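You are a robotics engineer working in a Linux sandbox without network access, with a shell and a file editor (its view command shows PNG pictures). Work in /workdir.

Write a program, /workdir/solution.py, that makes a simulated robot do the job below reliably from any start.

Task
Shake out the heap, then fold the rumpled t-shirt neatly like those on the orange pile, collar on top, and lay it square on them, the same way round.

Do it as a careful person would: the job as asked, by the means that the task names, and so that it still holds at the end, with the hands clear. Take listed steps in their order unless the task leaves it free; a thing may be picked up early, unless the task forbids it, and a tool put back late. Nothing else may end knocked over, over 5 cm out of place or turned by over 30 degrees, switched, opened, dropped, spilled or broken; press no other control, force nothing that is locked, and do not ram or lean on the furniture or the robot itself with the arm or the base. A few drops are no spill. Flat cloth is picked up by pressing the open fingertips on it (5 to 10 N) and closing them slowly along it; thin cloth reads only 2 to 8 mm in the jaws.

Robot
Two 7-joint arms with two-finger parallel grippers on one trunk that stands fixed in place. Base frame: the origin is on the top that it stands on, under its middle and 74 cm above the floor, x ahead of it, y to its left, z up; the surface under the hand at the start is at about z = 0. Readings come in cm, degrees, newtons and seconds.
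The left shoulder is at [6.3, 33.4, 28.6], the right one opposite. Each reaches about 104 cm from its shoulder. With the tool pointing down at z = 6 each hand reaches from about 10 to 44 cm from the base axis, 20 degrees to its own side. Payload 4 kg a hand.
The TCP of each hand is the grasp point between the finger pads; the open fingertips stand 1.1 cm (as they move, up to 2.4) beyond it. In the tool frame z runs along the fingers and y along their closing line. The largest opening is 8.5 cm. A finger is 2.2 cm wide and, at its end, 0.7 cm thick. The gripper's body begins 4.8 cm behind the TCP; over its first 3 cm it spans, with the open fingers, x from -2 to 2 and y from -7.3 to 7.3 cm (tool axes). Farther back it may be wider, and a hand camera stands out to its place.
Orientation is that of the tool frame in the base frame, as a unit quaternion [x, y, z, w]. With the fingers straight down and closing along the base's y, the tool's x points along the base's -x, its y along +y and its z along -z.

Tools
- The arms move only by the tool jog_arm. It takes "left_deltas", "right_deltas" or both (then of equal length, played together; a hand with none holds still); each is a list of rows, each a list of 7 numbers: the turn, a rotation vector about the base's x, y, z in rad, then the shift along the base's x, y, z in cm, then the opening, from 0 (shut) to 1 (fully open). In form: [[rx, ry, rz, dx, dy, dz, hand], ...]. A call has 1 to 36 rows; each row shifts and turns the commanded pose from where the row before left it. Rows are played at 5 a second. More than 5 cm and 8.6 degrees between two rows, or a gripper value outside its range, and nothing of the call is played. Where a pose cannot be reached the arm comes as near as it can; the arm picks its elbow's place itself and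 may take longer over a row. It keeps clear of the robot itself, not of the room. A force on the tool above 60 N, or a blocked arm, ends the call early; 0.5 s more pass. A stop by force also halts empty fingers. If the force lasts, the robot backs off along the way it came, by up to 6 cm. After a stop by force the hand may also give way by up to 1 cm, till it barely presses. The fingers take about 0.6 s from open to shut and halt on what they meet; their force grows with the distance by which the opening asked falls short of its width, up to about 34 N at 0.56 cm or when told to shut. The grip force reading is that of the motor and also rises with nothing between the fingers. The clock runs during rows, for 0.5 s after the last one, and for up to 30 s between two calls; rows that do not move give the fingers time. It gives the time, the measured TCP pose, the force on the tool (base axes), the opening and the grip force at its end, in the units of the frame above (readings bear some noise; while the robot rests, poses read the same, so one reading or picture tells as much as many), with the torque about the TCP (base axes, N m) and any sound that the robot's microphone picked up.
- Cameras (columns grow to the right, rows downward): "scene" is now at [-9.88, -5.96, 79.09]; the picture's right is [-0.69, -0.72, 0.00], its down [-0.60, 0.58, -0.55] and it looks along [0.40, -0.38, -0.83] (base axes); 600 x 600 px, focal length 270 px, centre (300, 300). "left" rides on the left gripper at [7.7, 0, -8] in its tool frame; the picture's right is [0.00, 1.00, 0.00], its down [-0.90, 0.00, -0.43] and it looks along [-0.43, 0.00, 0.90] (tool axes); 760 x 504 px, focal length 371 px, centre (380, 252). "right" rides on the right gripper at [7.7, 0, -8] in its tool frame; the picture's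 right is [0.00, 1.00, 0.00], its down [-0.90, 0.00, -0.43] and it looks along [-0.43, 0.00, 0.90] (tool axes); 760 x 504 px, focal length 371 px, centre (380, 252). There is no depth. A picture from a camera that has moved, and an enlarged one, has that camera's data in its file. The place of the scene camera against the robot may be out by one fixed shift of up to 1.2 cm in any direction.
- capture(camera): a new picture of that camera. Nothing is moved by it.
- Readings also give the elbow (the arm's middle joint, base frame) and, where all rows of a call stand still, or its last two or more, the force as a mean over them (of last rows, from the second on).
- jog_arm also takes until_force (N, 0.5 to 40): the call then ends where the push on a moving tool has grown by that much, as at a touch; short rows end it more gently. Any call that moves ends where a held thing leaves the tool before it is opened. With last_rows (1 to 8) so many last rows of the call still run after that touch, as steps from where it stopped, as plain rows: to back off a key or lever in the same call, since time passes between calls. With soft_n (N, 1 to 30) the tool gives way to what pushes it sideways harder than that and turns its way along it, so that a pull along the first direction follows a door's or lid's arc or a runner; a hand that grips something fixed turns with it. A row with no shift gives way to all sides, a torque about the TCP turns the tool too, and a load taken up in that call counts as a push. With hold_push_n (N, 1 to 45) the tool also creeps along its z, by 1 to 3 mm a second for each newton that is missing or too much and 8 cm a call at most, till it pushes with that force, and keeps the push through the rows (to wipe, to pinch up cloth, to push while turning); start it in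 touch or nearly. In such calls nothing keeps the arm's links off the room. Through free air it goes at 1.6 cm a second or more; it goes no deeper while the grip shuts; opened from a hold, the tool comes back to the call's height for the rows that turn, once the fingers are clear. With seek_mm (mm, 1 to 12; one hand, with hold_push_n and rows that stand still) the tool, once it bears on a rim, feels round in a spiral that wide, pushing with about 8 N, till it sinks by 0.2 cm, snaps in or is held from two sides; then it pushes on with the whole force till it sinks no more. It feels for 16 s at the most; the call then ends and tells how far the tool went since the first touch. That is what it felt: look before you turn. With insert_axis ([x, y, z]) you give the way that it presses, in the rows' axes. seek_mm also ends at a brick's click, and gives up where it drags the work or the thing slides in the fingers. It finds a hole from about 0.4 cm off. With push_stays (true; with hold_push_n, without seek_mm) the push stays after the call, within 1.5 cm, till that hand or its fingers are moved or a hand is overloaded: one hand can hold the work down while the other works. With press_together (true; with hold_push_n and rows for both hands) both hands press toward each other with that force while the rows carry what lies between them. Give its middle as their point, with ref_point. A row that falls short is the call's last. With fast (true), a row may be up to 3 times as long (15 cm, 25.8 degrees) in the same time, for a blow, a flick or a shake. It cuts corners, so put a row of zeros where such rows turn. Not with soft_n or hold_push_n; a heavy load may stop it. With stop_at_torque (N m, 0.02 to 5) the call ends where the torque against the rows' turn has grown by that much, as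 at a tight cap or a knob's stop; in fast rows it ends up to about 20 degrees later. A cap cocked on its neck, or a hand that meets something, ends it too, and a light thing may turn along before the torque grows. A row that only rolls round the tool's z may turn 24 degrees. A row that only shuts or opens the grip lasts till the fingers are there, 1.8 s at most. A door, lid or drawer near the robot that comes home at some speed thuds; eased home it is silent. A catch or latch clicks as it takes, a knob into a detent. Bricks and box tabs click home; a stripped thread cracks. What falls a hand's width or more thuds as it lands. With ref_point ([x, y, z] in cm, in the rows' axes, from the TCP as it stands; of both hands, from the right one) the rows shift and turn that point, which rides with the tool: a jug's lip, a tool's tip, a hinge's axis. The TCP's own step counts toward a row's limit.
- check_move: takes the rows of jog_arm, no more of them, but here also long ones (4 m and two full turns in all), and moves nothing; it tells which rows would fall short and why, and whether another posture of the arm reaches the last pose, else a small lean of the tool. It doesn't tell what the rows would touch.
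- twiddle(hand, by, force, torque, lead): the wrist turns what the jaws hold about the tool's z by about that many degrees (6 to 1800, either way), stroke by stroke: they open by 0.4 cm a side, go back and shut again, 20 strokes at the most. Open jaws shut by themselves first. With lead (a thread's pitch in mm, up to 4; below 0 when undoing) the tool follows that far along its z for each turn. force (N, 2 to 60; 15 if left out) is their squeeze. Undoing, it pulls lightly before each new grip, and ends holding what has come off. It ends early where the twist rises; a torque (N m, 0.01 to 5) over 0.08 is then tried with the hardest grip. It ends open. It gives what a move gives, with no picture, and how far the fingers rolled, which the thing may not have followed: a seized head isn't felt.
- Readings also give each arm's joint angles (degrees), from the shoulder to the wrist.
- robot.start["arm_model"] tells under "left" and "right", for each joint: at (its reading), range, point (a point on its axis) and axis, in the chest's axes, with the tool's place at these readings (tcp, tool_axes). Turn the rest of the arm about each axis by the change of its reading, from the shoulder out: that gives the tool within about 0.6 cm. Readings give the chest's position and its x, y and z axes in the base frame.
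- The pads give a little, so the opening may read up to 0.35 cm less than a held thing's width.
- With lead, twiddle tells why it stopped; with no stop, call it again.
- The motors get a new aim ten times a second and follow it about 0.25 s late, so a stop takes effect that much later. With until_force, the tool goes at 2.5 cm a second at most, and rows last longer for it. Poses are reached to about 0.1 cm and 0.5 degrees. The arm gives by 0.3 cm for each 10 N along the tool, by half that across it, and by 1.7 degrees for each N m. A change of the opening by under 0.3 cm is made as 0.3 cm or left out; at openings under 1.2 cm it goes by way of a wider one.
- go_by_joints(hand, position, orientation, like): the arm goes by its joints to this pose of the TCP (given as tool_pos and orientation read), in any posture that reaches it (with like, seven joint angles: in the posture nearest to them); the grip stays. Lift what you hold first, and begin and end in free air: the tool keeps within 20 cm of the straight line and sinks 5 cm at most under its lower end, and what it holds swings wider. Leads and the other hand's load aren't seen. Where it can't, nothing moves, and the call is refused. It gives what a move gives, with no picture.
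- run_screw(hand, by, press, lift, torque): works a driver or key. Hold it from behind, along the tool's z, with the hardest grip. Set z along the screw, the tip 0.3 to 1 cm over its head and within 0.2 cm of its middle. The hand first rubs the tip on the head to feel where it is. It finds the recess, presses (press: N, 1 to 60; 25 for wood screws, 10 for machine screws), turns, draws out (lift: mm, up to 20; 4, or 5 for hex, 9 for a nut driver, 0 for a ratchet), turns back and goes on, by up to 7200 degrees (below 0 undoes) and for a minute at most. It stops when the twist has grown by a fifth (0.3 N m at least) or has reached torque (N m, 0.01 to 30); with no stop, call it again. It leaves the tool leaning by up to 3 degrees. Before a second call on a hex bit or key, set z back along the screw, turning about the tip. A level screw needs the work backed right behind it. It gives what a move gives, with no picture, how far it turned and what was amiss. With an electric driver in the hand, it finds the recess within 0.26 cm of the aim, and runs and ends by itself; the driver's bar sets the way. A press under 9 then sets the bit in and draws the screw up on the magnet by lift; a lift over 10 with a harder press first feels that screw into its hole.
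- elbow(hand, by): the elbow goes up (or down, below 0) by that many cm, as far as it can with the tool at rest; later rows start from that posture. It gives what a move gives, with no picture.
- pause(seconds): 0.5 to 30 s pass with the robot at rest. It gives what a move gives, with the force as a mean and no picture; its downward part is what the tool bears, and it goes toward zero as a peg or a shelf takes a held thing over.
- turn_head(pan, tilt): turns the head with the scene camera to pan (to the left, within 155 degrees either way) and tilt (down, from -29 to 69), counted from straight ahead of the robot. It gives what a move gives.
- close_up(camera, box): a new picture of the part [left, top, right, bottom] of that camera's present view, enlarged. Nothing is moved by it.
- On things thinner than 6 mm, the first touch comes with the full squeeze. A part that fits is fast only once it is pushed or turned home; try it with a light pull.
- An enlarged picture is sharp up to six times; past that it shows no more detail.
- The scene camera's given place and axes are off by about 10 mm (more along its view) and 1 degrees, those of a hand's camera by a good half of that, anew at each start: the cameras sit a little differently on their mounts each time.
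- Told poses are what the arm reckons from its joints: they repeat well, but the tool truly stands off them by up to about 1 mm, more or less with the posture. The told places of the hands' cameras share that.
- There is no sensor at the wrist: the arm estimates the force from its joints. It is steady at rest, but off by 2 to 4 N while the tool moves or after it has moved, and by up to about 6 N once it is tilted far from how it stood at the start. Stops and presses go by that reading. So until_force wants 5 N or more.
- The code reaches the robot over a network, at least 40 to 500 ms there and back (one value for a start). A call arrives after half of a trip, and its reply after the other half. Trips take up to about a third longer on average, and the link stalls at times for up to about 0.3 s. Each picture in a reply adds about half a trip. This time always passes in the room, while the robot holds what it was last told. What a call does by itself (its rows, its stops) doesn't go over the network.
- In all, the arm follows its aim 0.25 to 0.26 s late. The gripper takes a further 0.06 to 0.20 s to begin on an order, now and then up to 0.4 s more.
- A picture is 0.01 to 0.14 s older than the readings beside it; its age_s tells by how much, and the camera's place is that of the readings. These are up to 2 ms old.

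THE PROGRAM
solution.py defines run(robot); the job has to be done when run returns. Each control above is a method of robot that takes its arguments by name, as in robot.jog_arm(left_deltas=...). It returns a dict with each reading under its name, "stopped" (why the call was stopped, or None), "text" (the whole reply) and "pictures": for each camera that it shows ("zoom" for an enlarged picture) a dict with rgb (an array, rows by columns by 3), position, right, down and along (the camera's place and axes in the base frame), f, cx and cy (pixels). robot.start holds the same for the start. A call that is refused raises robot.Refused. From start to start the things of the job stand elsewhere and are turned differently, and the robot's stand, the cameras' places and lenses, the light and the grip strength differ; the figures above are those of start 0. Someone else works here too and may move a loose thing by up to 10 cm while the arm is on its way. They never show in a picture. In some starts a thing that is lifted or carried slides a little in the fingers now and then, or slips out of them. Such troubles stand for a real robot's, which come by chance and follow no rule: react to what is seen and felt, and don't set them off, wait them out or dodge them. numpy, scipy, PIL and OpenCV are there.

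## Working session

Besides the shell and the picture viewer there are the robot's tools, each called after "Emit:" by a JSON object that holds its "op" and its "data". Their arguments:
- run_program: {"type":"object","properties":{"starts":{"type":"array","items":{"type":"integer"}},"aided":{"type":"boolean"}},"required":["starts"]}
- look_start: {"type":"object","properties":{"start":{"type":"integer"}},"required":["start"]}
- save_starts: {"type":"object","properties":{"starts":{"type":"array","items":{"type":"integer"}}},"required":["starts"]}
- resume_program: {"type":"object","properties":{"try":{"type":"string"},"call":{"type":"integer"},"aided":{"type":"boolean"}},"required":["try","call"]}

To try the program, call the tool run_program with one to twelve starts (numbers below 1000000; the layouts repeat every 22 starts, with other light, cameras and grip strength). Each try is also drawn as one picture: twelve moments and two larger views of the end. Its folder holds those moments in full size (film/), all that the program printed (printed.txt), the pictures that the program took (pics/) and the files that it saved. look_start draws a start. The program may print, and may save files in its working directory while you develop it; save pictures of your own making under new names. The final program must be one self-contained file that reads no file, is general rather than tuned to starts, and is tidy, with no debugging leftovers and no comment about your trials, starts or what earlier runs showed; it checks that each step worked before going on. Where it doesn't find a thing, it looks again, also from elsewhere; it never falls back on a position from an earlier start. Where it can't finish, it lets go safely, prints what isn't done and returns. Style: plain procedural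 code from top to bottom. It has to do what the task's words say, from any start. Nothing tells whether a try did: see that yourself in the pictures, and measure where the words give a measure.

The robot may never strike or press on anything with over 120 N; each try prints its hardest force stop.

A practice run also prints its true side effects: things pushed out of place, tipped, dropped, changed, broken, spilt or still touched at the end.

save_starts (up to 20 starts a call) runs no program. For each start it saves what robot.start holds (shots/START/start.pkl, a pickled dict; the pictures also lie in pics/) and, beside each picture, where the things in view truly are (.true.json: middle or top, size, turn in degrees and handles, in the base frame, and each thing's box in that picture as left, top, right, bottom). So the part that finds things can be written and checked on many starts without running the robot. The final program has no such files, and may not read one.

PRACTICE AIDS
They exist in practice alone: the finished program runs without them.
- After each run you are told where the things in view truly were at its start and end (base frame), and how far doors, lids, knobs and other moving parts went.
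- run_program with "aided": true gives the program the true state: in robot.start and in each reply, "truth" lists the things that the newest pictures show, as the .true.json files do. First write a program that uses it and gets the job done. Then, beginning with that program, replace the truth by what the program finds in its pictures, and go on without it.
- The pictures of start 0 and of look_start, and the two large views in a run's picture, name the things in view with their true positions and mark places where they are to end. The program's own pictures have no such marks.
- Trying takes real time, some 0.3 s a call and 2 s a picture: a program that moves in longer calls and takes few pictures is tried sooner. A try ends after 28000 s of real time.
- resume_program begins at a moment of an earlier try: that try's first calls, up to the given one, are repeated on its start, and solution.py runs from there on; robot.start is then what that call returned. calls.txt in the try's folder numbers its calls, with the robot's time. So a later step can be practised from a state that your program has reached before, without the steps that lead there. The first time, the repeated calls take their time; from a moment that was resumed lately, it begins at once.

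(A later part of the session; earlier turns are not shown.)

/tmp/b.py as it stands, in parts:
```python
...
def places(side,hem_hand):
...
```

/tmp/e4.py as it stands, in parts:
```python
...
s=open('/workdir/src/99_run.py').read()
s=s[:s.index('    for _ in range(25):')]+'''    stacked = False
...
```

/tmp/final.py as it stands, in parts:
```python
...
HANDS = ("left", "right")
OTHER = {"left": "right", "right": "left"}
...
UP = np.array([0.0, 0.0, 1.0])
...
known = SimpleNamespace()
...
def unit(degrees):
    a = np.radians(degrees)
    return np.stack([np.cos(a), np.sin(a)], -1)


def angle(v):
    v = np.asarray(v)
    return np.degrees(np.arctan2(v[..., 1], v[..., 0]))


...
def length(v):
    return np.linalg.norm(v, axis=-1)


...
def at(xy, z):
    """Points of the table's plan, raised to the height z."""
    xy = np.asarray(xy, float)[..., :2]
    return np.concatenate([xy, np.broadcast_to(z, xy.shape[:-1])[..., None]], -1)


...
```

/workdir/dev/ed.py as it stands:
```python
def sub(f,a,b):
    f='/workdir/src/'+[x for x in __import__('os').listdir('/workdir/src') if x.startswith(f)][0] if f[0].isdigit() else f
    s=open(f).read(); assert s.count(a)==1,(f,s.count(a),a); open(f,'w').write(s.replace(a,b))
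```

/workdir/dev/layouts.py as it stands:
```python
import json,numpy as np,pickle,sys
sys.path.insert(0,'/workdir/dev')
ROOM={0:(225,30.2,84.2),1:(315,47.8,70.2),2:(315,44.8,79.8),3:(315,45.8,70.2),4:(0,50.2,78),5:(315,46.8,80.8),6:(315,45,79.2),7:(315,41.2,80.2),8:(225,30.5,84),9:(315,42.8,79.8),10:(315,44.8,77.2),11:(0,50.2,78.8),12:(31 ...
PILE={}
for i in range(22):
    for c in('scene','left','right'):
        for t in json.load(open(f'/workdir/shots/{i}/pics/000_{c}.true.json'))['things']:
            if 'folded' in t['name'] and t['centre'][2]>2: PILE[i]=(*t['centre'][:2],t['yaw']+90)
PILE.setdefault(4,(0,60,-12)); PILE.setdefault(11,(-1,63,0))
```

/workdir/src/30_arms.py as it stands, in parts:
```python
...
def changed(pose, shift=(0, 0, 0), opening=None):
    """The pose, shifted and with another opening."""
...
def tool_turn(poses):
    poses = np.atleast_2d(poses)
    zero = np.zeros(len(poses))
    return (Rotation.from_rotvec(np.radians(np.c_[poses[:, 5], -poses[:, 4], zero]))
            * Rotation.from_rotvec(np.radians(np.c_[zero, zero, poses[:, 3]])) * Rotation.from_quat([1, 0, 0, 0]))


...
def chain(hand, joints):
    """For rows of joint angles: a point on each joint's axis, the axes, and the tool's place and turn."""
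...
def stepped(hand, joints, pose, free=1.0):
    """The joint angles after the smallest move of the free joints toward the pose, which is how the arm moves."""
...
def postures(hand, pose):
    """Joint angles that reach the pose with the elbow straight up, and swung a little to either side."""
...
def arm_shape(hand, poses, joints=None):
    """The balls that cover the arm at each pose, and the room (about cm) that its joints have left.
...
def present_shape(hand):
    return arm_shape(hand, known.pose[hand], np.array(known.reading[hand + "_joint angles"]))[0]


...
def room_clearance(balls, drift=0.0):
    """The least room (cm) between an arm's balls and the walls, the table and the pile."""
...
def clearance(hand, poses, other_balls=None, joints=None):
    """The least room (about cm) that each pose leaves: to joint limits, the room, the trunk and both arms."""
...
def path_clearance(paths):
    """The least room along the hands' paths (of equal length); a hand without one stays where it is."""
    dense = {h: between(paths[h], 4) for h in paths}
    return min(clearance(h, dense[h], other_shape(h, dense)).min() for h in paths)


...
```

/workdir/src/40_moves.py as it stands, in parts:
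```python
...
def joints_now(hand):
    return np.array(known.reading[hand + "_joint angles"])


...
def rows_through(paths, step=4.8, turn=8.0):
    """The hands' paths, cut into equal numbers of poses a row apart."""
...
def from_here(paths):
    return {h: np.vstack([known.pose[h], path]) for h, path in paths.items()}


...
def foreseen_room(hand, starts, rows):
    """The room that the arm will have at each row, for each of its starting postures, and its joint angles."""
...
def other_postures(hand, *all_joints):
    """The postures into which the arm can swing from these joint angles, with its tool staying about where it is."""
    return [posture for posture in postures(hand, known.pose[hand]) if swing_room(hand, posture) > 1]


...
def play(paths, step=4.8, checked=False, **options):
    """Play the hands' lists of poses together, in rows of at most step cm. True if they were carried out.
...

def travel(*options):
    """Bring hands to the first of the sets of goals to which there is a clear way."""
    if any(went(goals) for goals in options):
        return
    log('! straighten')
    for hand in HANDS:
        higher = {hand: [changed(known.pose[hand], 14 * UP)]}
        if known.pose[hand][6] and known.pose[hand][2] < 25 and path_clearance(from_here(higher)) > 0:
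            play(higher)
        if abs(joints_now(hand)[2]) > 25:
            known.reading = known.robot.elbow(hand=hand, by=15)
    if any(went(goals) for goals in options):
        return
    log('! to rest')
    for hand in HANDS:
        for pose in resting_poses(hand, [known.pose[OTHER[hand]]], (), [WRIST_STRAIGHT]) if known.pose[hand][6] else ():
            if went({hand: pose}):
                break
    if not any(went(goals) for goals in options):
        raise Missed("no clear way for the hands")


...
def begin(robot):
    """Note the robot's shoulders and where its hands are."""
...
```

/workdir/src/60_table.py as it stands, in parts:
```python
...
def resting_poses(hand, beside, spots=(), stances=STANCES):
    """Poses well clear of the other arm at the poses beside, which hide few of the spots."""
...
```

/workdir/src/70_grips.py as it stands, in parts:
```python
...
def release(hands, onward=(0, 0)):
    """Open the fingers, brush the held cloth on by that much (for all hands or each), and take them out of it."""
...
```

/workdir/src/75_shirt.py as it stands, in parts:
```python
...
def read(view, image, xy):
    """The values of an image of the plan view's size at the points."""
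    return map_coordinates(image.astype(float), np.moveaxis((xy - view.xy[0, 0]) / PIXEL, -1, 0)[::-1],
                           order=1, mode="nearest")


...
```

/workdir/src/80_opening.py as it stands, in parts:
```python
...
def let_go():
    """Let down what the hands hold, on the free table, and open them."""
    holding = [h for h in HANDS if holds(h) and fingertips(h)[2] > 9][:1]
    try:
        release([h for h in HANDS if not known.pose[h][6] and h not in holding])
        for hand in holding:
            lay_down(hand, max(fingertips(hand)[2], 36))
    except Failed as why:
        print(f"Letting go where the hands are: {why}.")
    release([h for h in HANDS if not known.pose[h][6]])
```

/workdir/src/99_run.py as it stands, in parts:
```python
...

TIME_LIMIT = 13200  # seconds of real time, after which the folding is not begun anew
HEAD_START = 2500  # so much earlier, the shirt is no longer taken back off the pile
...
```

```bash
cd /workdir; cat dev/t_stuck.py; cat dev/t_dry.py; cat dev/offline.py; cat dev/fakebot.py; ls runs/ | tail -14; ls runs/*113*
```

```text
exec(open('/workdir/dev/offline.py').read())
d,o=pickle.load(open(sys.argv[1],'rb')); vars(known).update(d)
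g=o[0]
for h in HANDS: print(h,known.pose[h].round(),joints_now(h).round(),'->',g.get(h,np.zeros(1)).round())
print('start',path_clearance({h:[known.pose[h]]*2 for h in g}),'goal',path_clearance({h:[g[h]]*2 for h in g}))
for h in g: print(h,'alone',clearance(h,g[h]),'play',arm_shape(h,g[h])[1],'room',room_clearance(arm_shape(h,g[h])[0],ELBOW_DRIFT),'vs present',path_clearance({h:[g[h]]*2}),'ways',len(list(islice(clear_ways({h:g[h]}),5))))
W=list(islice(clear_ways(g),5)); print('ways',len(W))
for w in W:
    rows=rows_through(from_here(w))
    for h in w:
        starts=np.vstack([joints_now(h)]+list(postures(h,known.pose[h]))); print(h,[round(swing_room(h,p),1) for p in starts],foreseen_room(h,starts,rows)[0].min(1))
for h in g:
    d=between([known.pose[h],g[h]],12); print(h,'play',arm_shape(h,d)[1].round(1)); print(h,'all',clearance(h,d,present_shape(OTHER[h])).round(1))
    rows=rows_through(from_here({h:[g[h]]})); print('foreseen',foreseen_room(h,joints_now(h),rows)[0].round(1))
import os,sys; sys.path.insert(0,'/workdir/dev')
exec(open('/workdir/solution.py').read().replace("open('log.txt','a')","open('/dev/null','a')")); exec(open('/workdir/dev/fakebot.py').read())
from layouts import *
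import json,time
V=os.environ.get('V')
def short(a):
    k=a[0]
    return f'spread {a[4]:.0f}' if k=='spread' else f'take {a[2]:.0f}' if k=='take side' else f'Z{a[1]}{a[2][0]} {a[3]} {a[4].round()} {a[-1]}' if k=='first fold' else f'B {a[2]}' if k=='second fold' else ' '.join(map(str,a))
def low():
    if b.low[0]<-1.5: print('LOW',b.low[0],b.low[1],b.low[2][:3],end=' | ')
    if b.short: print('SHORT',b.short,end=' | ')
    b.low=(9,None); b.short=0
snap=dbg=save_state=lambda *a,**k:None
def take_tip(hand,expected):
    travel({hand:viewing_poses(hand,at(expected,0),38,{})[0]}); way=angle(expected-fingertips(OTHER[hand])[:2])
    pinch(plan_strokes({hand: at([expected] * 3, [0, 15, 30])}, way, 30)[1],way)
def watch(middle,size,z): stand_back(at(middle,z),0.4*size); return SimpleNamespace(pic=None)
take_picture=scene_picture=measure_pile=lambda *a:None
plan_view=lambda *a:SimpleNamespace(pic=None,seen=np.ones(1))
W=SimpleNamespace()
_tfc=take_far_corner
def take_far_corner(view,hand):
    if W.n>5: raise SystemError('no side')
    return _tfc(view,hand)
def shirt_view(v):
    low(); W.n+=1
    if W.n>14: raise SystemError('loop')
    xy=square(known.shirt,90); poly=placed(W.poly,W.frame)
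    m=cv2.fillPoly(np.zeros(xy.shape[:2],np.uint8),[np.round((poly-xy[0,0])/PIXEL).astype(np.int32)],1)>0
    return SimpleNamespace(xy=xy,shirt=m,seen=m|True,pic=known.scene,z=0,rim=xy[m&(signed_distance(~m)<1.5*PIXEL)])
def log(*a):
    k=a[0]
    if k=='FAILED':
        W.n+=1; W.fails+=1
        if W.fails>int(os.environ.get('F',2)): print(*a); raise SystemError('failed')
    if k=='trail frame': W.frame=a[1]; W.poly=np.array([[-1,0],[4,-6],[38,-7],[42,0],[38,7],[4,6]]); W.sheet=False
    if k=='spread':
        W.opts[tuple(placed(a[3][None,:2]*[0,15],a[2])[0].round(3))]=a
    if k=='first fold': W.frame=a[4]+W.rng.normal(0,1,3)*[1,1,2]; W.poly=ONCE_FOLDED*[a[1],1]; W.held=a[8]; W.sheet=False
    if k in('places','places spread','places stacking','places stack','  option'):
        if V: print(*a)
    elif k=='! limit': print('LIM',a[1][0],a[2],end=' | ')
    elif k=='! fold':
        print('B' if len(W.poly)>4 else 'S',a[1],end=' | ')
    elif k in('! move','! straighten','! push','! slack 90','! wall') or not str(k).startswith(('[','  ','stretch','trail','!','PINCH','FRAME','TRUTH','apex','shirt area','spread','pile')): print(short(a),end=' | ')
_fo=fold_over
def fold_over(*a):
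    _fo(*a); W.poly=STRIP if len(W.poly)>4 else STRIP*[1,.51]
_spread=spread
def spread(tip):
    W.opts={}; _spread(tip); a=W.opts[tuple(known.shirt.round(3))]
    print(f'spread {a[1]:.0f}+{a[4]:.0f} sw{a[5]} {a[6][0]}{a[7][0]}',end=' | ')
    W.sheet=True; W.frame,W.side=a[2],a[3][1]; W.hem=SIGNS[tip]*(1 if MODE<2 else -1); W.poly=SHEET*[W.hem,W.side]
def fitted_sides(view):
    return [(placed(SHEET_GRIPS*[W.hem,W.side],W.frame),W.frame[2]+angle(np.array([31*W.hem,18*W.side])))] if W.sheet else []
def find_face(pic,z,w,near): return 1,near
def stretch(most): return min(most,38) if most<50 else 53
def printed(v,b): return b&(len(W.poly)==4 and W.poly[:,1].max()<30)
def face(*a): pass
def dev_again():
    DEV.shirt=dict(top_z=0,corners=0)
    if os.environ.get("PAT"): pat([8,0]); pat([-8,0]); low()
    return False
known.pile_face=None
def look_down(target,size,z,hands=HANDS,distance=42,f=look_down): f(target,size,z,hands,distance); return SimpleNamespace(pic=None)
def facing_side(h,s): return -W.held
def check_stack(): low(); print('DONE',end=' ')
def survey():
    known.room=np.array(ROOM[i%22],float); known.pile=np.array(PILE[i],float); known.pile_size=np.array([23,21.]); known.pile_top=4.1
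    known.scene={k:np.array(v) for k,v in b.start['pictures']['scene'].items()}
    if i==4: known.pile=np.array([0.1,54.8,-22])
    if abs(wrap(known.pile[2]-known.room[0]))>90: known.pile[2]+=180
    return []
def find_pile_and_heap(p):
    travel({h:viewing_poses(h,at([35,15*SIGNS[h]],0),42,{})[0] for h in HANDS[:1]})
    W.frame=np.r_[[np.array(t['centre'][:2]) for t in json.load(open(f'/workdir/shots/{i}/pics/000_scene.true.json'))['things'] if 'club' in t['name']][0],0]
    W.poly=10*unit(np.arange(0,360,30)); known.shirt=W.frame[:2]
def disk(name):
    f0=globals()[name].__wrapped__
    def f(*a):
        p=f'/tmp/cache/{i}_{name}_{"_".join(map(str,a))}.pkl'
        if not os.path.exists(p): pickle.dump(f0(*a),open(p,'wb'))
        return pickle.load(open(p,'rb'))
    f.cache_clear=lambda:None; globals()[name]=f
os.makedirs('/tmp/cache',exist_ok=True)
_travel=travel
def travel(*o):
    try: _travel(*o)
    except Failed:
        pickle.dump(({k:v for k,v in vars(known).items() if k!='robot'},o),open(f'/tmp/stuck{i}.pkl','wb')); raise
_sr=safe_rows
def safe_rows(rows):
    try: return _sr(rows)
    except Failed:
        for h in rows:
            r,j=foreseen_room(h,joints_now(h),rows); balls=arm_shape(h,rows[h],j[:,0])[0]
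            if os.environ.get('T'): print('\nSAFE',h,r[0],room_clearance(balls),'\n',j[:4,0],'\n',rows[h][:4],(np.minimum(*wall_distances(balls))-RADII)[1])
        raise
for n in('first_fold_places','spread_places'): disk(n)
_pc=plan_carry
def plan_carry(starts,ends,outward=None,slack=15):
    c,p=_pc(starts,ends,outward,slack)
    if c>float(os.environ.get('C',1e9)):
        print('\n  carry',round(c),[f.name for f in _tb.extract_stack()][-5:-1])
        for h in p:
            r=clearance(h,p[h],other_shape(h,p)); r0=clearance(h,p[h])
            for q,a,a0 in zip(p[h],r,r0): print('     ',h,q.round()[:6],round(a,1),round(a0,1))
    return c,p
for a in sys.argv[1:]:
    i,MODE=map(int,a.split('.')); W.n=W.fails=0; W.rng=np.random.default_rng(i*4+MODE); W.sheet=False; W.held=1 if MODE%2==0 else -1
    for f in list(globals().values()):
        if hasattr(f,'cache_clear'): f.cache_clear()
    b=Bot(i); t=time.time(); print(a,end=': ')
    try: _run(b)
    except Exception: print('    EXC',_tb.format_exc().strip().split('\n')[-1],[(f.name,f.lineno) for f in _tb.extract_tb(sys.exc_info()[2])][-3:])
    print('cpu',round(time.time()-t,1),'sim',b.r['time'],'resets',b.resets,flush=True)
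import sys,glob,time,pickle; sys.path.insert(0,'/workdir/dev')
from layouts import ROOM,PILE
exec(''.join(open(f).read() for f in sorted(glob.glob('/workdir/src/*.py'))))
np.set_printoptions(precision=1,suppress=True,linewidth=200)
log=dbg=keep=snap=lambda *a,**k:None
STACK=1
def fake(i):
    s=pickle.load(open(f'/workdir/shots/{i}/start.pkl','rb')); begin(SimpleNamespace(start=s)); known.room=np.array(ROOM[i%22],float); known.scene={k:np.array(v) for k,v in s["pictures"]["scene"].items()}; return s
# kinematic stand-in for catching plain bugs before a real try (exec'd after solution.py)
import pickle
class Bot:
    Refused=RuntimeError
    def __init__(s,i):
        s.start=pickle.load(open(f'/workdir/shots/{i}/start.pkl','rb')); s.r={k:v for k,v in s.start.items() if k!='pictures'}; s.low=(9,None); s.resets=s.short=0
    def jog_arm(s,**k):
        r=s.r=dict(s.r); r['stopped']=None; r['text']=''
        n=len(k.get('left_deltas',k.get('right_deltas',[]))); assert 0<n<=36
        cs={h:9 for h in HANDS}
        for i in range(n):
            P={}
            for h in HANDS:
                if h+'_deltas' in k:
                    row=k[h+'_deltas'][i]; lim=3 if k.get('fast') else 1
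                    assert np.linalg.norm(row[3:6])<=5*lim and np.degrees(np.linalg.norm(row[:3]))<=8.6*lim,row
                    r[h+'_tool_pos']=list(np.add(r[h+'_tool_pos'],row[3:6])); r[h+'_orientation']=list((Rotation.from_rotvec(row[:3])*Rotation.from_quat(r[h+'_orientation'])).as_quat()); r[h+'_width']=max(row[6]*8.5,0.25)
                P[h]=poses_of(r[h+'_tool_pos'],Rotation.from_quat(r[h+'_orientation']),r[h+'_width'])[0]
                j=np.array([r[h+'_joint angles']])
                for _ in range(3): j=stepped(h,j,P[h])
                r[h+'_joint angles']=list(j[0])
                off=np.linalg.norm(chain(h,j)[2][0]-P[h][:3])
                if off>1.5 and h+'_deltas' in k: s.short=max(s.short,round(off,1))
            for h in HANDS:
                c=clearance(h,P[h],arm_shape(OTHER[h],P[OTHER[h]],np.array(r[OTHER[h]+'_joint angles']))[0],np.array(r[h+'_joint angles']))[0]
                cs[h]=min(cs[h],round(c,1))
                if c<s.low[0] and h+'_deltas' in k: s.low=(round(c,1),h,P[h].round(),np.round(r[h+'_joint angles']))
        r['time']=round(r['time']+0.5+0.2*n,1)
        if os.environ.get('T'): print('\n   ',[f.name for f in _tb.extract_stack()][-5:-2],n,*[f'{h[0]}{P[h].round()} j{np.round(r[h+"_joint angles"])} c{cs[h]}' for h in HANDS if h+'_deltas' in k],end='')
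        return r
    def go_by_joints(s,hand,position,orientation,like):
        s.r=dict(s.r); s.r[hand+'_joint angles']=like; s.r['time']+=2; s.resets+=1; return s.r
    def elbow(s,hand,by):
        s.r=dict(s.r); j=np.array([s.r[hand+'_joint angles']]); s.r['time']+=1.5; s.resets+=1
        for _ in range(12):
            j[0,2]-=np.sign(j[0,2])*min(max(abs(j[0,2])-20,0),6); j=stepped(hand,j,known.pose[hand],np.arange(7)!=2)
        s.r[hand+'_joint angles']=list(j[0]); return s.r
021_start62
021_start64
022_start105
022_start106
022_start107
022_start108
022_start109
022_start110
022_start111
022_start112
022_start113
022_start114
022_start115
022_start116
calls.txt
film
film.png
pics
printed.txt
solution.py
```

```bash
cd /workdir; d=runs/022_start113; wc -l $d/calls.txt; head -c 1500 $d/printed.txt; echo ...; tail -c 1800 $d/printed.txt; echo; awk '{print substr($0,1,170)}' $d/calls.txt | tail -n 150 | head -n 70; ls $d/pics | tail -12; cat dev/layouts.py | head -30
```

```text
850 runs/022_start113/calls.txt
Trying again: an arm would come too near something.
Starting over: the sides are not folded neatly.
Trying again: the shirt's tip was not caught.
Trying again: no clear way for the hands.
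Trying again: no clear way for the hands.
Starting over: no clear way for the hands.
Trying again: the fingers did not shut on cloth.
Trying again: an arm would come too near something.
Trying again: an arm would come too near something.
Starting over: an arm would come too near something.
Trying again: an arm would come too near something.
Trying again: an arm would come too near something.
Starting over: an arm would come too near something.
Trying again: an arm would come too near something.
Trying again: an arm would come too near something.
Starting over: an arm would come too near something.
Trying again: an arm would come too near something.
Trying again: an arm would come too near something.
Starting over: an arm would come too near something.
Trying again: an arm would come too near something.
Trying again: an arm would come too near something.
Starting over: an arm would come too near something.
Trying again: an arm would come too near something.
Trying again: an arm would come too near something.
Starting over: an arm would come too near something.
Trying again: an arm would come too near something.
Trying again: an arm would come too near something.
Starting over: an arm would come too near something.
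Trying again: an arm would come too near something.
Trying again: an arm would ...
 come too near something.
Trying again: an arm would come too near something.
Trying again: an arm would come too near something.
Starting over: an arm would come too near something.
Trying again: an arm would come too near something.
Trying again: an arm would come too near something.
Starting over: an arm would come too near something.
Trying again: an arm would come too near something.
Trying again: an arm would come too near something.
Starting over: an arm would come too near something.
Trying again: an arm would come too near something.
Trying again: an arm would come too near something.
Starting over: an arm would come too near something.
Trying again: an arm would come too near something.
Trying again: an arm would come too near something.
Starting over: an arm would come too near something.
Trying again: an arm would come too near something.
Trying again: an arm would come too near something.
Starting over: an arm would come too near something.
Trying again: an arm would come too near something.
Trying again: an arm would come too near something.
Starting over: an arm would come too near something.
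Trying again: an arm would come too near something.
Trying again: an arm would come too near something.
Starting over: an arm would come too near something.
Trying again: an arm would come too near something.
Trying again: an arm would come too near something.
Starting over: an arm would come too near something.
Trying again: an arm would come too near something.
Trying again: an arm would come too near something.
Starting over: an arm would come too near something.
Trying again: an arm would come too near something.
Trying again: an arm would come too near something.
Starting over: an arm would come too near something.
Not done: the shirt is not neatly on the pile.

701 2112.7 s jog_arm
702 2116.6 s jog_arm
703 2122.5 s jog_arm
704 2127.3 s jog_arm
705 2129.9 s jog_arm
706 2130.8 s elbow
707 2132.9 s jog_arm
708 2136.9 s jog_arm
709 2142.1 s jog_arm
710 2147.7 s jog_arm
711 2149.7 s jog_arm
712 2150.5 s elbow
713 2151.4 s elbow
714 2153.5 s jog_arm
715 2157.7 s jog_arm
716 2164.6 s jog_arm
717 2172.0 s jog_arm
718 2174.9 s jog_arm
719 2175.8 s elbow
720 2178.3 s jog_arm
721 2183.0 s jog_arm
722 2190.2 s jog_arm
723 2198.7 s jog_arm
724 2200.6 s elbow
725 2202.6 s jog_arm
726 2206.7 s jog_arm
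727 2213.7 s jog_arm
728 2220.2 s jog_arm
729 2223.3 s jog_arm
730 2224.1 s elbow
731 2227.1 s jog_arm
732 2231.9 s jog_arm
733 2239.3 s jog_arm
734 2244.4 s jog_arm
735 2246.8 s jog_arm
736 2247.6 s elbow
737 2249.6 s jog_arm
738 2254.5 s jog_arm
739 2260.1 s jog_arm
740 2266.0 s jog_arm
741 2269.1 s jog_arm
742 2270.0 s elbow
743 2270.8 s elbow
744 2273.2 s jog_arm
745 2277.6 s jog_arm
746 2283.6 s jog_arm
747 2292.1 s jog_arm
748 2294.8 s jog_arm
749 2295.7 s elbow
750 2298.0 s jog_arm
751 2302.4 s jog_arm
752 2309.2 s jog_arm
753 2315.6 s jog_arm
754 2317.2 s elbow
755 2319.3 s jog_arm
756 2323.0 s jog_arm
757 2328.8 s jog_arm
758 2333.1 s jog_arm
759 2335.3 s jog_arm
760 2336.1 s elbow
761 2337.9 s jog_arm
762 2343.0 s jog_arm
763 2349.1 s jog_arm
764 2354.7 s jog_arm
765 2357.3 s jog_arm
766 2358.2 s elbow
767 2360.5 s jog_arm
768 2364.7 s jog_arm
769 2370.3 s jog_arm
770 2376.8 s jog_arm
429_zoom.json
429_zoom.png
440_right.json
440_right.png
459_zoom.json
459_zoom.png
472_zoom.json
472_zoom.png
480_zoom.json
480_zoom.png
487_zoom.json
487_zoom.png
import json,numpy as np,pickle,sys
sys.path.insert(0,'/workdir/dev')
ROOM={0:(225,30.2,84.2),1:(315,47.8,70.2),2:(315,44.8,79.8),3:(315,45.8,70.2),4:(0,50.2,78),5:(315,46.8,80.8),6:(315,45,79.2),7:(315,41.2,80.2),8:(225,30.5,84),9:(315,42.8,79.8),10:(315,44.8,77.2),11:(0,50.2,78.8),12:(315,45.8,70.2),13:(315,44.8,79.8),14:(225,30.2,84.2),15:(315,44.2,78.8),16:(315,44.8,79.8),17:(315,45.2,75.2),18:(225,30,84.2),19:(315,45.2,79.8),20:(315,45,80.2),21:(315,45.2,79.2)}
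PILE={}
for i in range(22):
    for c in('scene','left','right'):
        for t in json.load(open(f'/workdir/shots/{i}/pics/000_{c}.true.json'))['things']:
            if 'folded' in t['name'] and t['centre'][2]>2: PILE[i]=(*t['centre'][:2],t['yaw']+90)
PILE.setdefault(4,(0,60,-12)); PILE.setdefault(11,(-1,63,0))
```

```bash
cd /workdir; grep -n "def release" -B2 -A32 src/*.py; grep -n "def pinch" -A50 src/70_grips.py; grep -n "def fold_in_half" -A45 src/85_folding.py; grep -n "def fold_over" -A45 src/85_folding.py
```

```text
src/70_grips.py-23-
src/70_grips.py-24-
src/70_grips.py:25:def release(hands, onward=(0, 0)):
src/70_grips.py-26-    """Open the fingers, brush the held cloth on by that much (for all hands or each), and take them out of it."""
src/70_grips.py-27-    options = []
src/70_grips.py-28-    for part, rise in ((1, 0.3), (1, 3), (0.5, 0.3), (0.5, 3), (0, 0.3), (0, 3)) if hands else ():
src/70_grips.py-29-        paths = {}
src/70_grips.py-30-        for hand, brush in zip(hands, np.broadcast_to(onward, (len(hands), 2))):
src/70_grips.py-31-            _, across, along = tool_turn(known.pose[hand]).as_matrix()[0].T
src/70_grips.py-32-            pose = changed(known.pose[hand], abs(across[2]) * PINCH_OPENING / 2 * UP, PINCH_OPENING)
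src/70_grips.py-33-            brushed = changed(pose, part * at(brush, 0))
src/70_grips.py-34-            paths[hand] = [pose, pose, brushed, changed(brushed, 7 * normed(rise * UP - along))]
src/70_grips.py-35-        rows = rows_through(from_here(paths))
src/70_grips.py-36-        options.append((min(0.5, *(foreseen_room(h, joints_now(h), rows)[0][0, 1:].min() for h in hands)), paths))
src/70_grips.py-37-        if options[-1][0] == 0.5:
src/70_grips.py-38-            break
src/70_grips.py-39-    if options:
src/70_grips.py-40-        play(max(options, key=lambda option: option[0])[1], 3.5, checked=True)
src/70_grips.py-41-
src/70_grips.py-42-
src/70_grips.py-43-def pinch(paths, outward, thickness=0.1):
src/70_grips.py-44-    """Press the open fingertips on the cloth at the start of the paths and close them slowly along it.
src/70_grips.py-45-
src/70_grips.py-46-    The inner finger stays where it is. The outer one, lower by the pressed cloth's thickness, sweeps the cloth in
src/70_grips.py-47-    to it. If a hand comes up empty, all let go again.
src/70_grips.py-48-    """
src/70_grips.py-49-    tipped = np.r_[0, 0, 0, 0, -np.degrees(thickness / PINCH_OPENING) * unit(outward), 0]
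src/70_grips.py-50-    paths = {h: np.vstack([path[0] + tipped, path[1:]]) for h, path in paths.items()}
src/70_grips.py-51-    for path in paths.values():
src/70_grips.py-52-        path[0, :3] = hand_point(path[0])[0] + path[0, :3] - hand_point(path[0] - tipped)[0]
src/70_grips.py-53-    poses = {h: opened(paths[h][0], outward)[0] for h in paths}
src/70_grips.py-54-    approach(paths, poses)
src/70_grips.py-55-    play({h: [changed(poses[h], (z + thickness) * UP) for z in (3.5, 0.5)] for h in paths})
src/70_grips.py-56-    parts = np.r_[0, 0, 0, 0, np.linspace(0, 1, 8), 1, 1]
src/70_grips.py-57-    play({h: [changed(known.pose[h], k * at(paths[h][0, :2] - poses[h][:2], 0), (1 - k) * PINCH_OPENING)
43:def pinch(paths, outward, thickness=0.1):
44-    """Press the open fingertips on the cloth at the start of the paths and close them slowly along it.
45-
46-    The inner finger stays where it is. The outer one, lower by the pressed cloth's thickness, sweeps the cloth in
47-    to it. If a hand comes up empty, all let go again.
48-    """
49-    tipped = np.r_[0, 0, 0, 0, -np.degrees(thickness / PINCH_OPENING) * unit(outward), 0]
50-    paths = {h: np.vstack([path[0] + tipped, path[1:]]) for h, path in paths.items()}
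51-    for path in paths.values():
52-        path[0, :3] = hand_point(path[0])[0] + path[0, :3] - hand_point(path[0] - tipped)[0]
53-    poses = {h: opened(paths[h][0], outward)[0] for h in paths}
54-    approach(paths, poses)
55-    play({h: [changed(poses[h], (z + thickness) * UP) for z in (3.5, 0.5)] for h in paths})
56-    parts = np.r_[0, 0, 0, 0, np.linspace(0, 1, 8), 1, 1]
57-    play({h: [changed(known.pose[h], k * at(paths[h][0, :2] - poses[h][:2], 0), (1 - k) * PINCH_OPENING)
58-              for k in parts] for h in paths}, hold_push_n=8)
59-    log('PINCH',[known.reading[h+'_width'] for h in paths])
60-    if not all(holds(hand) and known.reading[hand + "_width"] < 2.2 for hand in paths):
61-        snap('missed',25)
62-        known.misses += 1
63-        release(paths)
64-        raise Missed("the fingers did not shut on cloth")
65-    known.misses = 0
66-
67-
68-def follow(paths, step=4.8, **options):
69-    """Play the paths of hands that hold cloth."""
70-    done = play({h: changed(path, opening=0) for h, path in paths.items()}, step, **options)
71-    if not all(holds(hand) for hand in paths):
72-        raise Failed("the shirt slipped from the fingers")
73-    if not done and known.reading["stopped"]:
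74-        raise Failed("a hand was held up with the shirt in it")
75-
76-
77-def settle(hands):
78-    follow({h: [known.pose[h]] * 4 for h in hands})
79-
80-
81-def shake(hands, times):
82-    """Shake the hanging shirt with quick strokes: up and back where there is room for that, else down and back."""
83-    strokes = [{h: [changed(known.pose[h], z * UP) for z in (rise, rise, 0, 0) * times] for h in hands}
84-               for rise in (13, 10, -11)]
85-    follow(max(strokes, key=lambda paths: min(path_clearance(paths), 0)), 14, fast=True)
86-
87-
88-def stretch(most):
89-    """Draw the hands apart, step by step, until the cloth between them is taut. Gives the span that it has then."""
90-    least_pull = 2.0
91-    while True:
92-        apart = fingertips("left") - fingertips("right")
93-        pull = np.subtract(known.reading["right_force"], known.reading["left_force"]) @ normed(apart) / 2
272:def fold_in_half(frame):
273-    """Fold the strip's shoulders onto its hem. Gives the frame of the folded shirt, with x toward the collar."""
274-    frame, size, grips = measure_strip(find_shirt(), frame)
275-    fold_over(halving_points(grips, size), frame, frame[2] + 90, 45, 0.3)
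276-    known.shirt = halved(frame, size)[:2]
277-    return halved(frame, size)
278-
279-
280-def plan_push(goal):
281-    """(cost, hand, path) to slide the pile to the goal with both open fingertips low against its far side."""
282-    way = normed(goal - known.pile[:2])
283-    quarters = round(wrap(angle(way) - known.pile[2]) / 90)
284-    heading = known.pile[2] + 90 * quarters
285-    behind = (known.pile_size[quarters % 2] / 2 + 1.8) / (way @ unit(heading))
286-    ends, plans = at([known.pile[:2] - (behind + 2.7) * way, goal - behind * way], 0.6), []
287-    for hand, first, last in product(HANDS, (5, 10, 20), (10, 20, 30)):
288-        facing = angle(ends.mean(0) - known.shoulder[hand])
289-        poses = np.c_[ends, [facing + wrap(heading - facing)] * 2,
290-                      np.outer([first, last], unit(heading)), [FULL_OPENING] * 2]
291-        poses = np.vstack([poses[0], between(poses, 6)])
292-        poses[:, :3] = hand_point(poses)
293-        plans.append((strain(clearance(hand, changed(poses, 2.5 * UP))).max() - 0.1 * first, hand, poses))
294-    return min(plans, key=lambda plan: plan[0])
295-
296-
297-def push_pile(goal):
298-    """Slide the pile toward the goal, and note how far the hand got."""
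299-    cost, hand, path = plan_push(goal)
300-    log('! push',round(cost),hand,known.pile,'->',goal,path[0],path[-1])
301-    if cost > 300:
302-        raise Failed("no hand can get behind the pile")
303-    approach({hand: changed(path, 5 * UP)}, {hand: changed(path[0], 2.5 * UP)})
304-    play({hand: [changed(path[0], 5 * UP), path[0]]}, 3.0)
305-    note_pile(np.array([*goal, known.pile[2]]))
306-    try:
307-        play({hand: path[1:]}, 1.5)
308-    finally:
309-        known.pile[:2] += (known.pose[hand] - path[-1])[:2]
310-    log('   pushed',known.reading[hand+'_force'])
311-    back = changed(known.pose[hand], at(2.5 * normed((path[0] - path[-1])[:2]), 1))
312-    play({hand: [back, changed(back, 9 * UP)]})
313-
314-
315-def pile_within_reach():
316-    """Look at the pile, and slide it nearer if one of the hands cannot reach it."""
317-    for _ in range(4):
251:def fold_over(points, frame, outward, slack, thickness):
252-    """Pinch the shirt's edge at the start of a pair of paths in the frame, fold it over and let go."""
253-    hands = sorted(HANDS, key=lambda hand: rough_cost(points, hand, frame))
254-    _, paths = cheapest((plan_strokes(in_hands(points, hand, frame), outward, slack) for hand in hands), 25)
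255-    log('! fold',round(_))
256-    pinch(paths, outward, thickness)
257-    known.held, known.fold = frame[None, :2], None
258-    follow({h: path[1:] for h, path in paths.items()}, 2.7)
259-    release(HANDS, -3.5 * unit(outward))
260-
261-
262-def fold_second_side(frame, side):
263-    """Fold the open side over, so that the strip is as wide as the pile. Gives the strip's frame."""
264-    frame, grips, neat = open_side(find_shirt(), frame, side)
265-    if not neat:
266-        raise Untidy("the first fold is not neat")
267-    fold_over(second_fold_points(side, grips), frame, frame[2] + 90 + 90 * side, 30, 0.1)
268-    known.shirt = placed([[0, 23]], frame)[0]
269-    return frame
270-
271-
272-def fold_in_half(frame):
273-    """Fold the strip's shoulders onto its hem. Gives the frame of the folded shirt, with x toward the collar."""
274-    frame, size, grips = measure_strip(find_shirt(), frame)
275-    fold_over(halving_points(grips, size), frame, frame[2] + 90, 45, 0.3)
276-    known.shirt = halved(frame, size)[:2]
277-    return halved(frame, size)
278-
279-
280-def plan_push(goal):
281-    """(cost, hand, path) to slide the pile to the goal with both open fingertips low against its far side."""
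282-    way = normed(goal - known.pile[:2])
283-    quarters = round(wrap(angle(way) - known.pile[2]) / 90)
284-    heading = known.pile[2] + 90 * quarters
285-    behind = (known.pile_size[quarters % 2] / 2 + 1.8) / (way @ unit(heading))
286-    ends, plans = at([known.pile[:2] - (behind + 2.7) * way, goal - behind * way], 0.6), []
287-    for hand, first, last in product(HANDS, (5, 10, 20), (10, 20, 30)):
288-        facing = angle(ends.mean(0) - known.shoulder[hand])
289-        poses = np.c_[ends, [facing + wrap(heading - facing)] * 2,
290-                      np.outer([first, last], unit(heading)), [FULL_OPENING] * 2]
291-        poses = np.vstack([poses[0], between(poses, 6)])
292-        poses[:, :3] = hand_point(poses)
293-        plans.append((strain(clearance(hand, changed(poses, 2.5 * UP))).max() - 0.1 * first, hand, poses))
294-    return min(plans, key=lambda plan: plan[0])
295-
296-
```

```bash
cd /workdir; cp -r src dev/v22; python3 - <<'E'
exec(open('/workdir/dev/ed.py').read())
sub('40','''def travel(*options):
''','''def back_off(hand):
    """Take a free hand a short way up and toward more room, by a way on which its room hardly shrinks."""
    shifts = np.vstack([14 * UP, *(at(7 * unit(np.arange(0, 360, 45)), z) for z in (1, 8))])
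    options = []
    for shift, lean in product(shifts, (1, 0.6)):
        path = {hand: [changed(known.pose[hand] * [1, 1, 1, 1, lean, lean, 1], shift)]}
        rows = rows_through(from_here(path))
        room, joints = foreseen_room(hand, joints_now(hand), rows)
        beside = room_clearance(arm_shape(hand, rows[hand], joints[:, 0])[0])
        if all(left.min() > min(left[0] - 0.3, 0.5) for left in (room[0], beside)):
            options.append((min(room[0, -1], 2) + 0.1 * shift[2] + lean, path))
    if options:
        play(max(options, key=lambda option: option[0])[1], checked=True)


def travel(*options):
''')
sub('40','''        higher = {hand: [changed(known.pose[hand], 14 * UP)]}
        if known.pose[hand][6] and known.pose[hand][2] < 25 and path_clearance(from_here(higher)) > 0:
            play(higher)
''','''        if known.pose[hand][6] and known.pose[hand][2] < 25:
            back_off(hand)
''')
sub('80','''    """Let down what the hands hold, on the free table, and open them."""''','''    """Let down what the hands hold, on the free table, open them, and take them out of tight places."""''')
sub('80','''    release([h for h in HANDS if not known.pose[h][6]])

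''','''    release([h for h in HANDS if not known.pose[h][6]])
    for hand in HANDS:
        if clearance(hand, known.pose[hand], present_shape(OTHER[hand]), joints_now(hand))[0] < 1:
            back_off(hand)

''')
sub('99','TIME_LIMIT = 13200','TIME_LIMIT = 22000')
E
cat > dev/t_back.py <<'E'
# stuck states near the back wall: does the old / new travel get the hand out?
import sys,glob,time,pickle,os; sys.path.insert(0,'/workdir/dev')
from layouts import ROOM,PILE
SRC=sys.argv[1]
exec(''.join(open(f).read() for f in sorted(glob.glob(SRC+'/*.py'))))
exec(open('/workdir/dev/fakebot.py').read())
np.set_printoptions(precision=1,suppress=True,linewidth=200)
log=dbg=keep=snap=lambda *a,**k:None
class Stiff(Bot):
    def elbow(s,hand,by): return s.r
rng=np.random.default_rng(int(sys.argv[2])); i=3; res=[]; t0=time.time()
while len(res)<int(sys.argv[3]) and time.time()-t0<200:
    b=Stiff(i); begin(b); known.room=np.array(ROOM[i],float)
    known.scene={k:np.array(v) for k,v in b.start['pictures']['scene'].items()}
    h='right'
    xy=unit(known.room[0])*(known.room[1]-rng.uniform(6,16))+unit(known.room[0]+90)*rng.uniform(-10,40)
    hd=angle(xy-known.shoulder[h][:2])
    pose=np.array([*xy,rng.uniform(8,11),hd+rng.uniform(-150,150),*(rng.uniform(0,40)*unit(known.room[0]+rng.uniform(-70,70))),3.5])
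    if clearance(h,pose)[0]<0: continue
    j=postures(h,pose)
    if not len(j): continue
    j=j[:1].copy(); tw=rng.choice([-1,1])*rng.uniform(35,90)
    for k in range(20):
        j[0,2]+=np.clip(tw-j[0,2],-6,6); j=stepped(h,j,pose,np.arange(7)!=2)
    if length(chain(h,j)[2][0]-pose[:3])>0.3: continue
    c=clearance(h,pose,present_shape('left'),j)[0]
    if not -2<c<1.5: continue
    b.r[h+'_tool_pos']=list(pose[:3]); b.r[h+'_orientation']=list(tool_turn(pose).as_quat()[0]); b.r[h+'_width']=3.5; b.r[h+'_joint angles']=list(j[0])
    known.reading=b.r; known.pose[h]=pose.copy(); other_postures.cache_clear()
    out=[]
    for k in range(4):
        try:
            travel(*({h:p} for p in resting_poses(h,[known.pose['left']])[:2])); out.append('ok'); break
        except Failed as e:
            out.append(str(e)[:8]); let_go()
    res.append(out[-1]=='ok')
    print(len(res),round(c,1),pose.round()[:6],j[0].round(),out,'low',b.low[0],'end',round(clearance(h,known.pose[h],present_shape('left'),joints_now(h))[0],1),flush=True)
print(SRC,sum(res),'of',len(res))
E
export OMP_NUM_THREADS=1; nproc; (timeout 240 python3 dev/t_back.py /workdir/dev/v22 1 30 > /tmp/old.txt 2>&1 &) ; timeout 240 python3 dev/t_back.py /workdir/src 1 30 > /tmp/new.txt 2>&1; sleep 3; cat /tmp/old.txt; cat /tmp/new.txt
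```

```text
1
1 -0.1 [ 36. -16.  11. 168.  22. -18.] [ 87.  31.  44. 129.  18.  27. 104.] ['ok'] low 3.0 end 7.5
2 -1.7 [ 46.  -1.   9. -46.  26.  -1.] [ 80.  42.  43. 111. -22.  20. -76.] ['ok'] low 1.1 end 4.3
3 -1.7 [ 47.   2.  10. -36.   2. -31.] [ 68.  62.  38.  59.  -9.  86. -74.] ['ok'] low 0.3 end 4.3
4 1.1 [ 52.   3.   9. 112.   1. -18.] [ 31.  62. -36.  57.  43.  85.  48.] ['ok'] low 4.0 end 7.9
5 -1.6 [ 54.   2.   9. 141.  24.  -1.] [ 82.  61.  70.  95. -61.  46. 143.] ['ok'] low -4.2 end 7.8
6 -0.0 [ 20. -23.  10. -71.   7. -28.] [  99.   29.   42.  140.    2.   38. -130.] ['ok'] low 3.1 end 4.3
7 1.2 [ 42.  -0.  10. 145. -14. -35.] [ 33.  73. -55.  49.  51. 114.  73.] ['ok'] low 1.6 end 7.8
8 -0.9 [ 34. -21.  10.  59.   5.  -9.] [ 82.  37.  71. 132. -41.  39.  76.] ['ok'] low 0.7 end 2.8
9 1.4 [ 31. -20.  11. -71.  -8. -23.] [ 73.  36.  47. 118. -11.  56. -92.] ['ok'] low 1.8 end 4.3
10 1.2 [ 43.  -5.   8. -15.  35.  13.] [ 76.  37.  37. 138.   8. -24. -74.] ['ok'] low 3.3 end 4.3
11 0.5 [ 24. -19.  11.   4.   0. -20.] [ 93.  29.  54. 131. -11.  45. -27.] ['ok'] low 3.7 end 7.5
12 0.6 [ 48.   6.   8. -13. -10. -27.] [ 57.  73.  37.  32. -20. 105. -49.] ['ok'] low 2.8 end 4.3
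13 -0.4 [44.  1.  8. 34. 23.  4.] [ 78.  40.  39. 113. -31.  17.  13.] ['ok'] low 0.9 end 7.5
14 0.1 [ 30. -24.  11.  66.  11. -10.] [ 93.  29.  78. 143. -36.  27.  80.] ['ok'] low 3.5 end 7.9
15 -0.9 [ 50.   1.   9. -44.  39.   8.] [ 24.  46. -38. 117. -72. -49.  -6.] ['ok'] low -0.1 end 4.3
16 -1.8 [ 31. -13.  10. 107.   0. -21.] [ 84.  37.  48. 115. -13.  52.  78.] ['ok'] low 1.6 end 7.5
17 -0.5 [ 43.  -5.  11. -42.  19.  -3.] [  20.   37.  -40.  111.   61.   47. -141.] ['ok'] low 3.3 end 4.3
18 -2.0 [ 39. -14.   9.  78.   6.  -7.] [ 13.  33. -35. 117.  42.  44.   2.] ['ok'] low -0.6 end 6.2
19 1.4 [ 34. -22.   9.  27.  14.  -3.] [ 63.  20.  38. 142. -18.  11.  17.] ['ok'] low 3.1 end 7.5
20 1.4 [ 48.   0.  10.  72.  -7. -28.] [ 60.  64.  37.  53. -14.  92.  40.] ['ok'] low 2.6 end 7.5
21 1.4 [53.  1.  9.  6.  4. -3.] [ 70.  65.  73.  78. -59.  76.   8.] ['no clear', 'ok'] low 0.6 end 7.8
22 1.5 [ 48.  -5.   9.  97.   1. -13.] [ 77.  72.  87.  85. -60.  86. 105.] ['ok'] low 5.5 end 7.7
23 -0.2 [ 37.  -9.  10.  18.  -3. -39.] [ 78.  57.  46.  86.  -9.  78. -15.] ['ok'] low 3.0 end 6.1
24 1.0 [46. -2. 10.  3. 13.  4.] [ 75.  42.  53. 106. -46.  41.   4.] ['ok'] low 5.7 end 7.9
25 1.1 [ 41. -14.   8.  24.  20.   7.] [ 61.  29.  38. 135.  86. -13. -94.] ['ok'] low 1.8 end 3.1
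26 -0.2 [ 47.   2.   9.  55.  -4. -38.] [ 69.  80.  75.  42. -40. 108.  31.] ['ok'] low 1.6 end 6.8
27 -0.4 [ 31. -18.   9.  56.  13. -29.] [ 24.  45. -51. 123.  57.  72. -59.] ['ok'] low 6.3 end 7.8
28 0.6 [51. -3.  9. 61.  0.  0.] [ 64.  55.  58.  85. -49.  67.  63.] ['ok'] low 0.4 end 3.9
1 -0.1 [ 36. -16.  11. 168.  22. -18.] [ 87.  31.  44. 129.  18.  27. 104.] ['ok'] low 3.0 end 7.5
2 -1.7 [ 46.  -1.   9. -46.  26.  -1.] [ 80.  42.  43. 111. -22.  20. -76.] ['ok'] low 1.1 end 4.3
3 -1.7 [ 47.   2.  10. -36.   2. -31.] [ 68.  62.  38.  59.  -9.  86. -74.] ['ok'] low 0.3 end 4.3
4 1.1 [ 52.   3.   9. 112.   1. -18.] [ 31.  62. -36.  57.  43.  85.  48.] ['ok'] low 4.0 end 7.9
5 -1.6 [ 54.   2.   9. 141.  24.  -1.] [ 82.  61.  70.  95. -61.  46. 143.] ['ok'] low -0.3 end 7.5
6 -0.0 [ 20. -23.  10. -71.   7. -28.] [  99.   29.   42.  140.    2.   38. -130.] ['ok'] low 3.1 end 4.3
7 1.2 [ 42.  -0.  10. 145. -14. -35.] [ 33.  73. -55.  49.  51. 114.  73.] ['ok'] low 1.6 end 7.8
8 -0.9 [ 34. -21.  10.  59.   5.  -9.] [ 82.  37.  71. 132. -41.  39.  76.] ['ok'] low 0.7 end 2.8
9 1.4 [ 31. -20.  11. -71.  -8. -23.] [ 73.  36.  47. 118. -11.  56. -92.] ['ok'] low 1.8 end 4.3
10 1.2 [ 43.  -5.   8. -15.  35.  13.] [ 76.  37.  37. 138.   8. -24. -74.] ['ok'] low 3.3 end 4.3
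11 0.5 [ 24. -19.  11.   4.   0. -20.] [ 93.  29.  54. 131. -11.  45. -27.] ['ok'] low 3.7 end 7.5
12 0.6 [ 48.   6.   8. -13. -10. -27.] [ 57.  73.  37.  32. -20. 105. -49.] ['ok'] low 2.8 end 4.3
13 -0.4 [44.  1.  8. 34. 23.  4.] [ 78.  40.  39. 113. -31.  17.  13.] ['ok'] low 0.9 end 7.5
14 0.1 [ 30. -24.  11.  66.  11. -10.] [ 93.  29.  78. 143. -36.  27.  80.] ['ok'] low 3.5 end 7.9
15 -0.9 [ 50.   1.   9. -44.  39.   8.] [ 24.  46. -38. 117. -72. -49.  -6.] ['ok'] low 0.5 end 4.3
16 -1.8 [ 31. -13.  10. 107.   0. -21.] [ 84.  37.  48. 115. -13.  52.  78.] ['ok'] low 1.6 end 7.5
17 -0.5 [ 43.  -5.  11. -42.  19.  -3.] [  20.   37.  -40.  111.   61.   47. -141.] ['ok'] low 3.3 end 4.3
18 -2.0 [ 39. -14.   9.  78.   6.  -7.] [ 13.  33. -35. 117.  42.  44.   2.] ['ok'] low -0.6 end 6.2
19 1.4 [ 34. -22.   9.  27.  14.  -3.] [ 63.  20.  38. 142. -18.  11.  17.] ['ok'] low 3.1 end 7.5
20 1.4 [ 48.   0.  10.  72.  -7. -28.] [ 60.  64.  37.  53. -14.  92.  40.] ['ok'] low 2.6 end 7.5
21 1.4 [53.  1.  9.  6.  4. -3.] [ 70.  65.  73.  78. -59.  76.   8.] ['ok'] low 3.0 end 7.9
22 1.5 [ 48.  -5.   9.  97.   1. -13.] [ 77.  72.  87.  85. -60.  86. 105.] ['ok'] low 5.5 end 7.7
23 -0.2 [ 37.  -9.  10.  18.  -3. -39.] [ 78.  57.  46.  86.  -9.  78. -15.] ['ok'] low 3.0 end 6.1
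24 1.0 [46. -2. 10.  3. 13.  4.] [ 75.  42.  53. 106. -46.  41.   4.] ['ok'] low 5.7 end 7.9
25 1.1 [ 41. -14.   8.  24.  20.   7.] [ 61.  29.  38. 135.  86. -13. -94.] ['ok'] low 1.8 end 3.1
26 -0.2 [ 47.   2.   9.  55.  -4. -38.] [ 69.  80.  75.  42. -40. 108.  31.] ['ok'] low 1.6 end 6.8
27 -0.4 [ 31. -18.   9.  56.  13. -29.] [ 24.  45. -51. 123.  57.  72. -59.] ['ok'] low 6.3 end 7.8
28 0.6 [51. -3.  9. 61.  0.  0.] [ 64.  55.  58.  85. -49.  67.  63.] ['ok'] low 0.4 end 3.9
29 -0.3 [47. -9.  8. 75. 10. -4.] [ 81.  70.  90. 108. -72.  73. 101.] ['no clear', 'no clear', 'no clear', 'no clear'] low 0.2 end 1.1
30 -0.5 [ 27. -18.  11.  29.   4.  -9.] [  8.  25. -50. 133.  42.  44. -61.] ['ok'] low 4.8 end 7.5
/workdir/src 29 of 30
```

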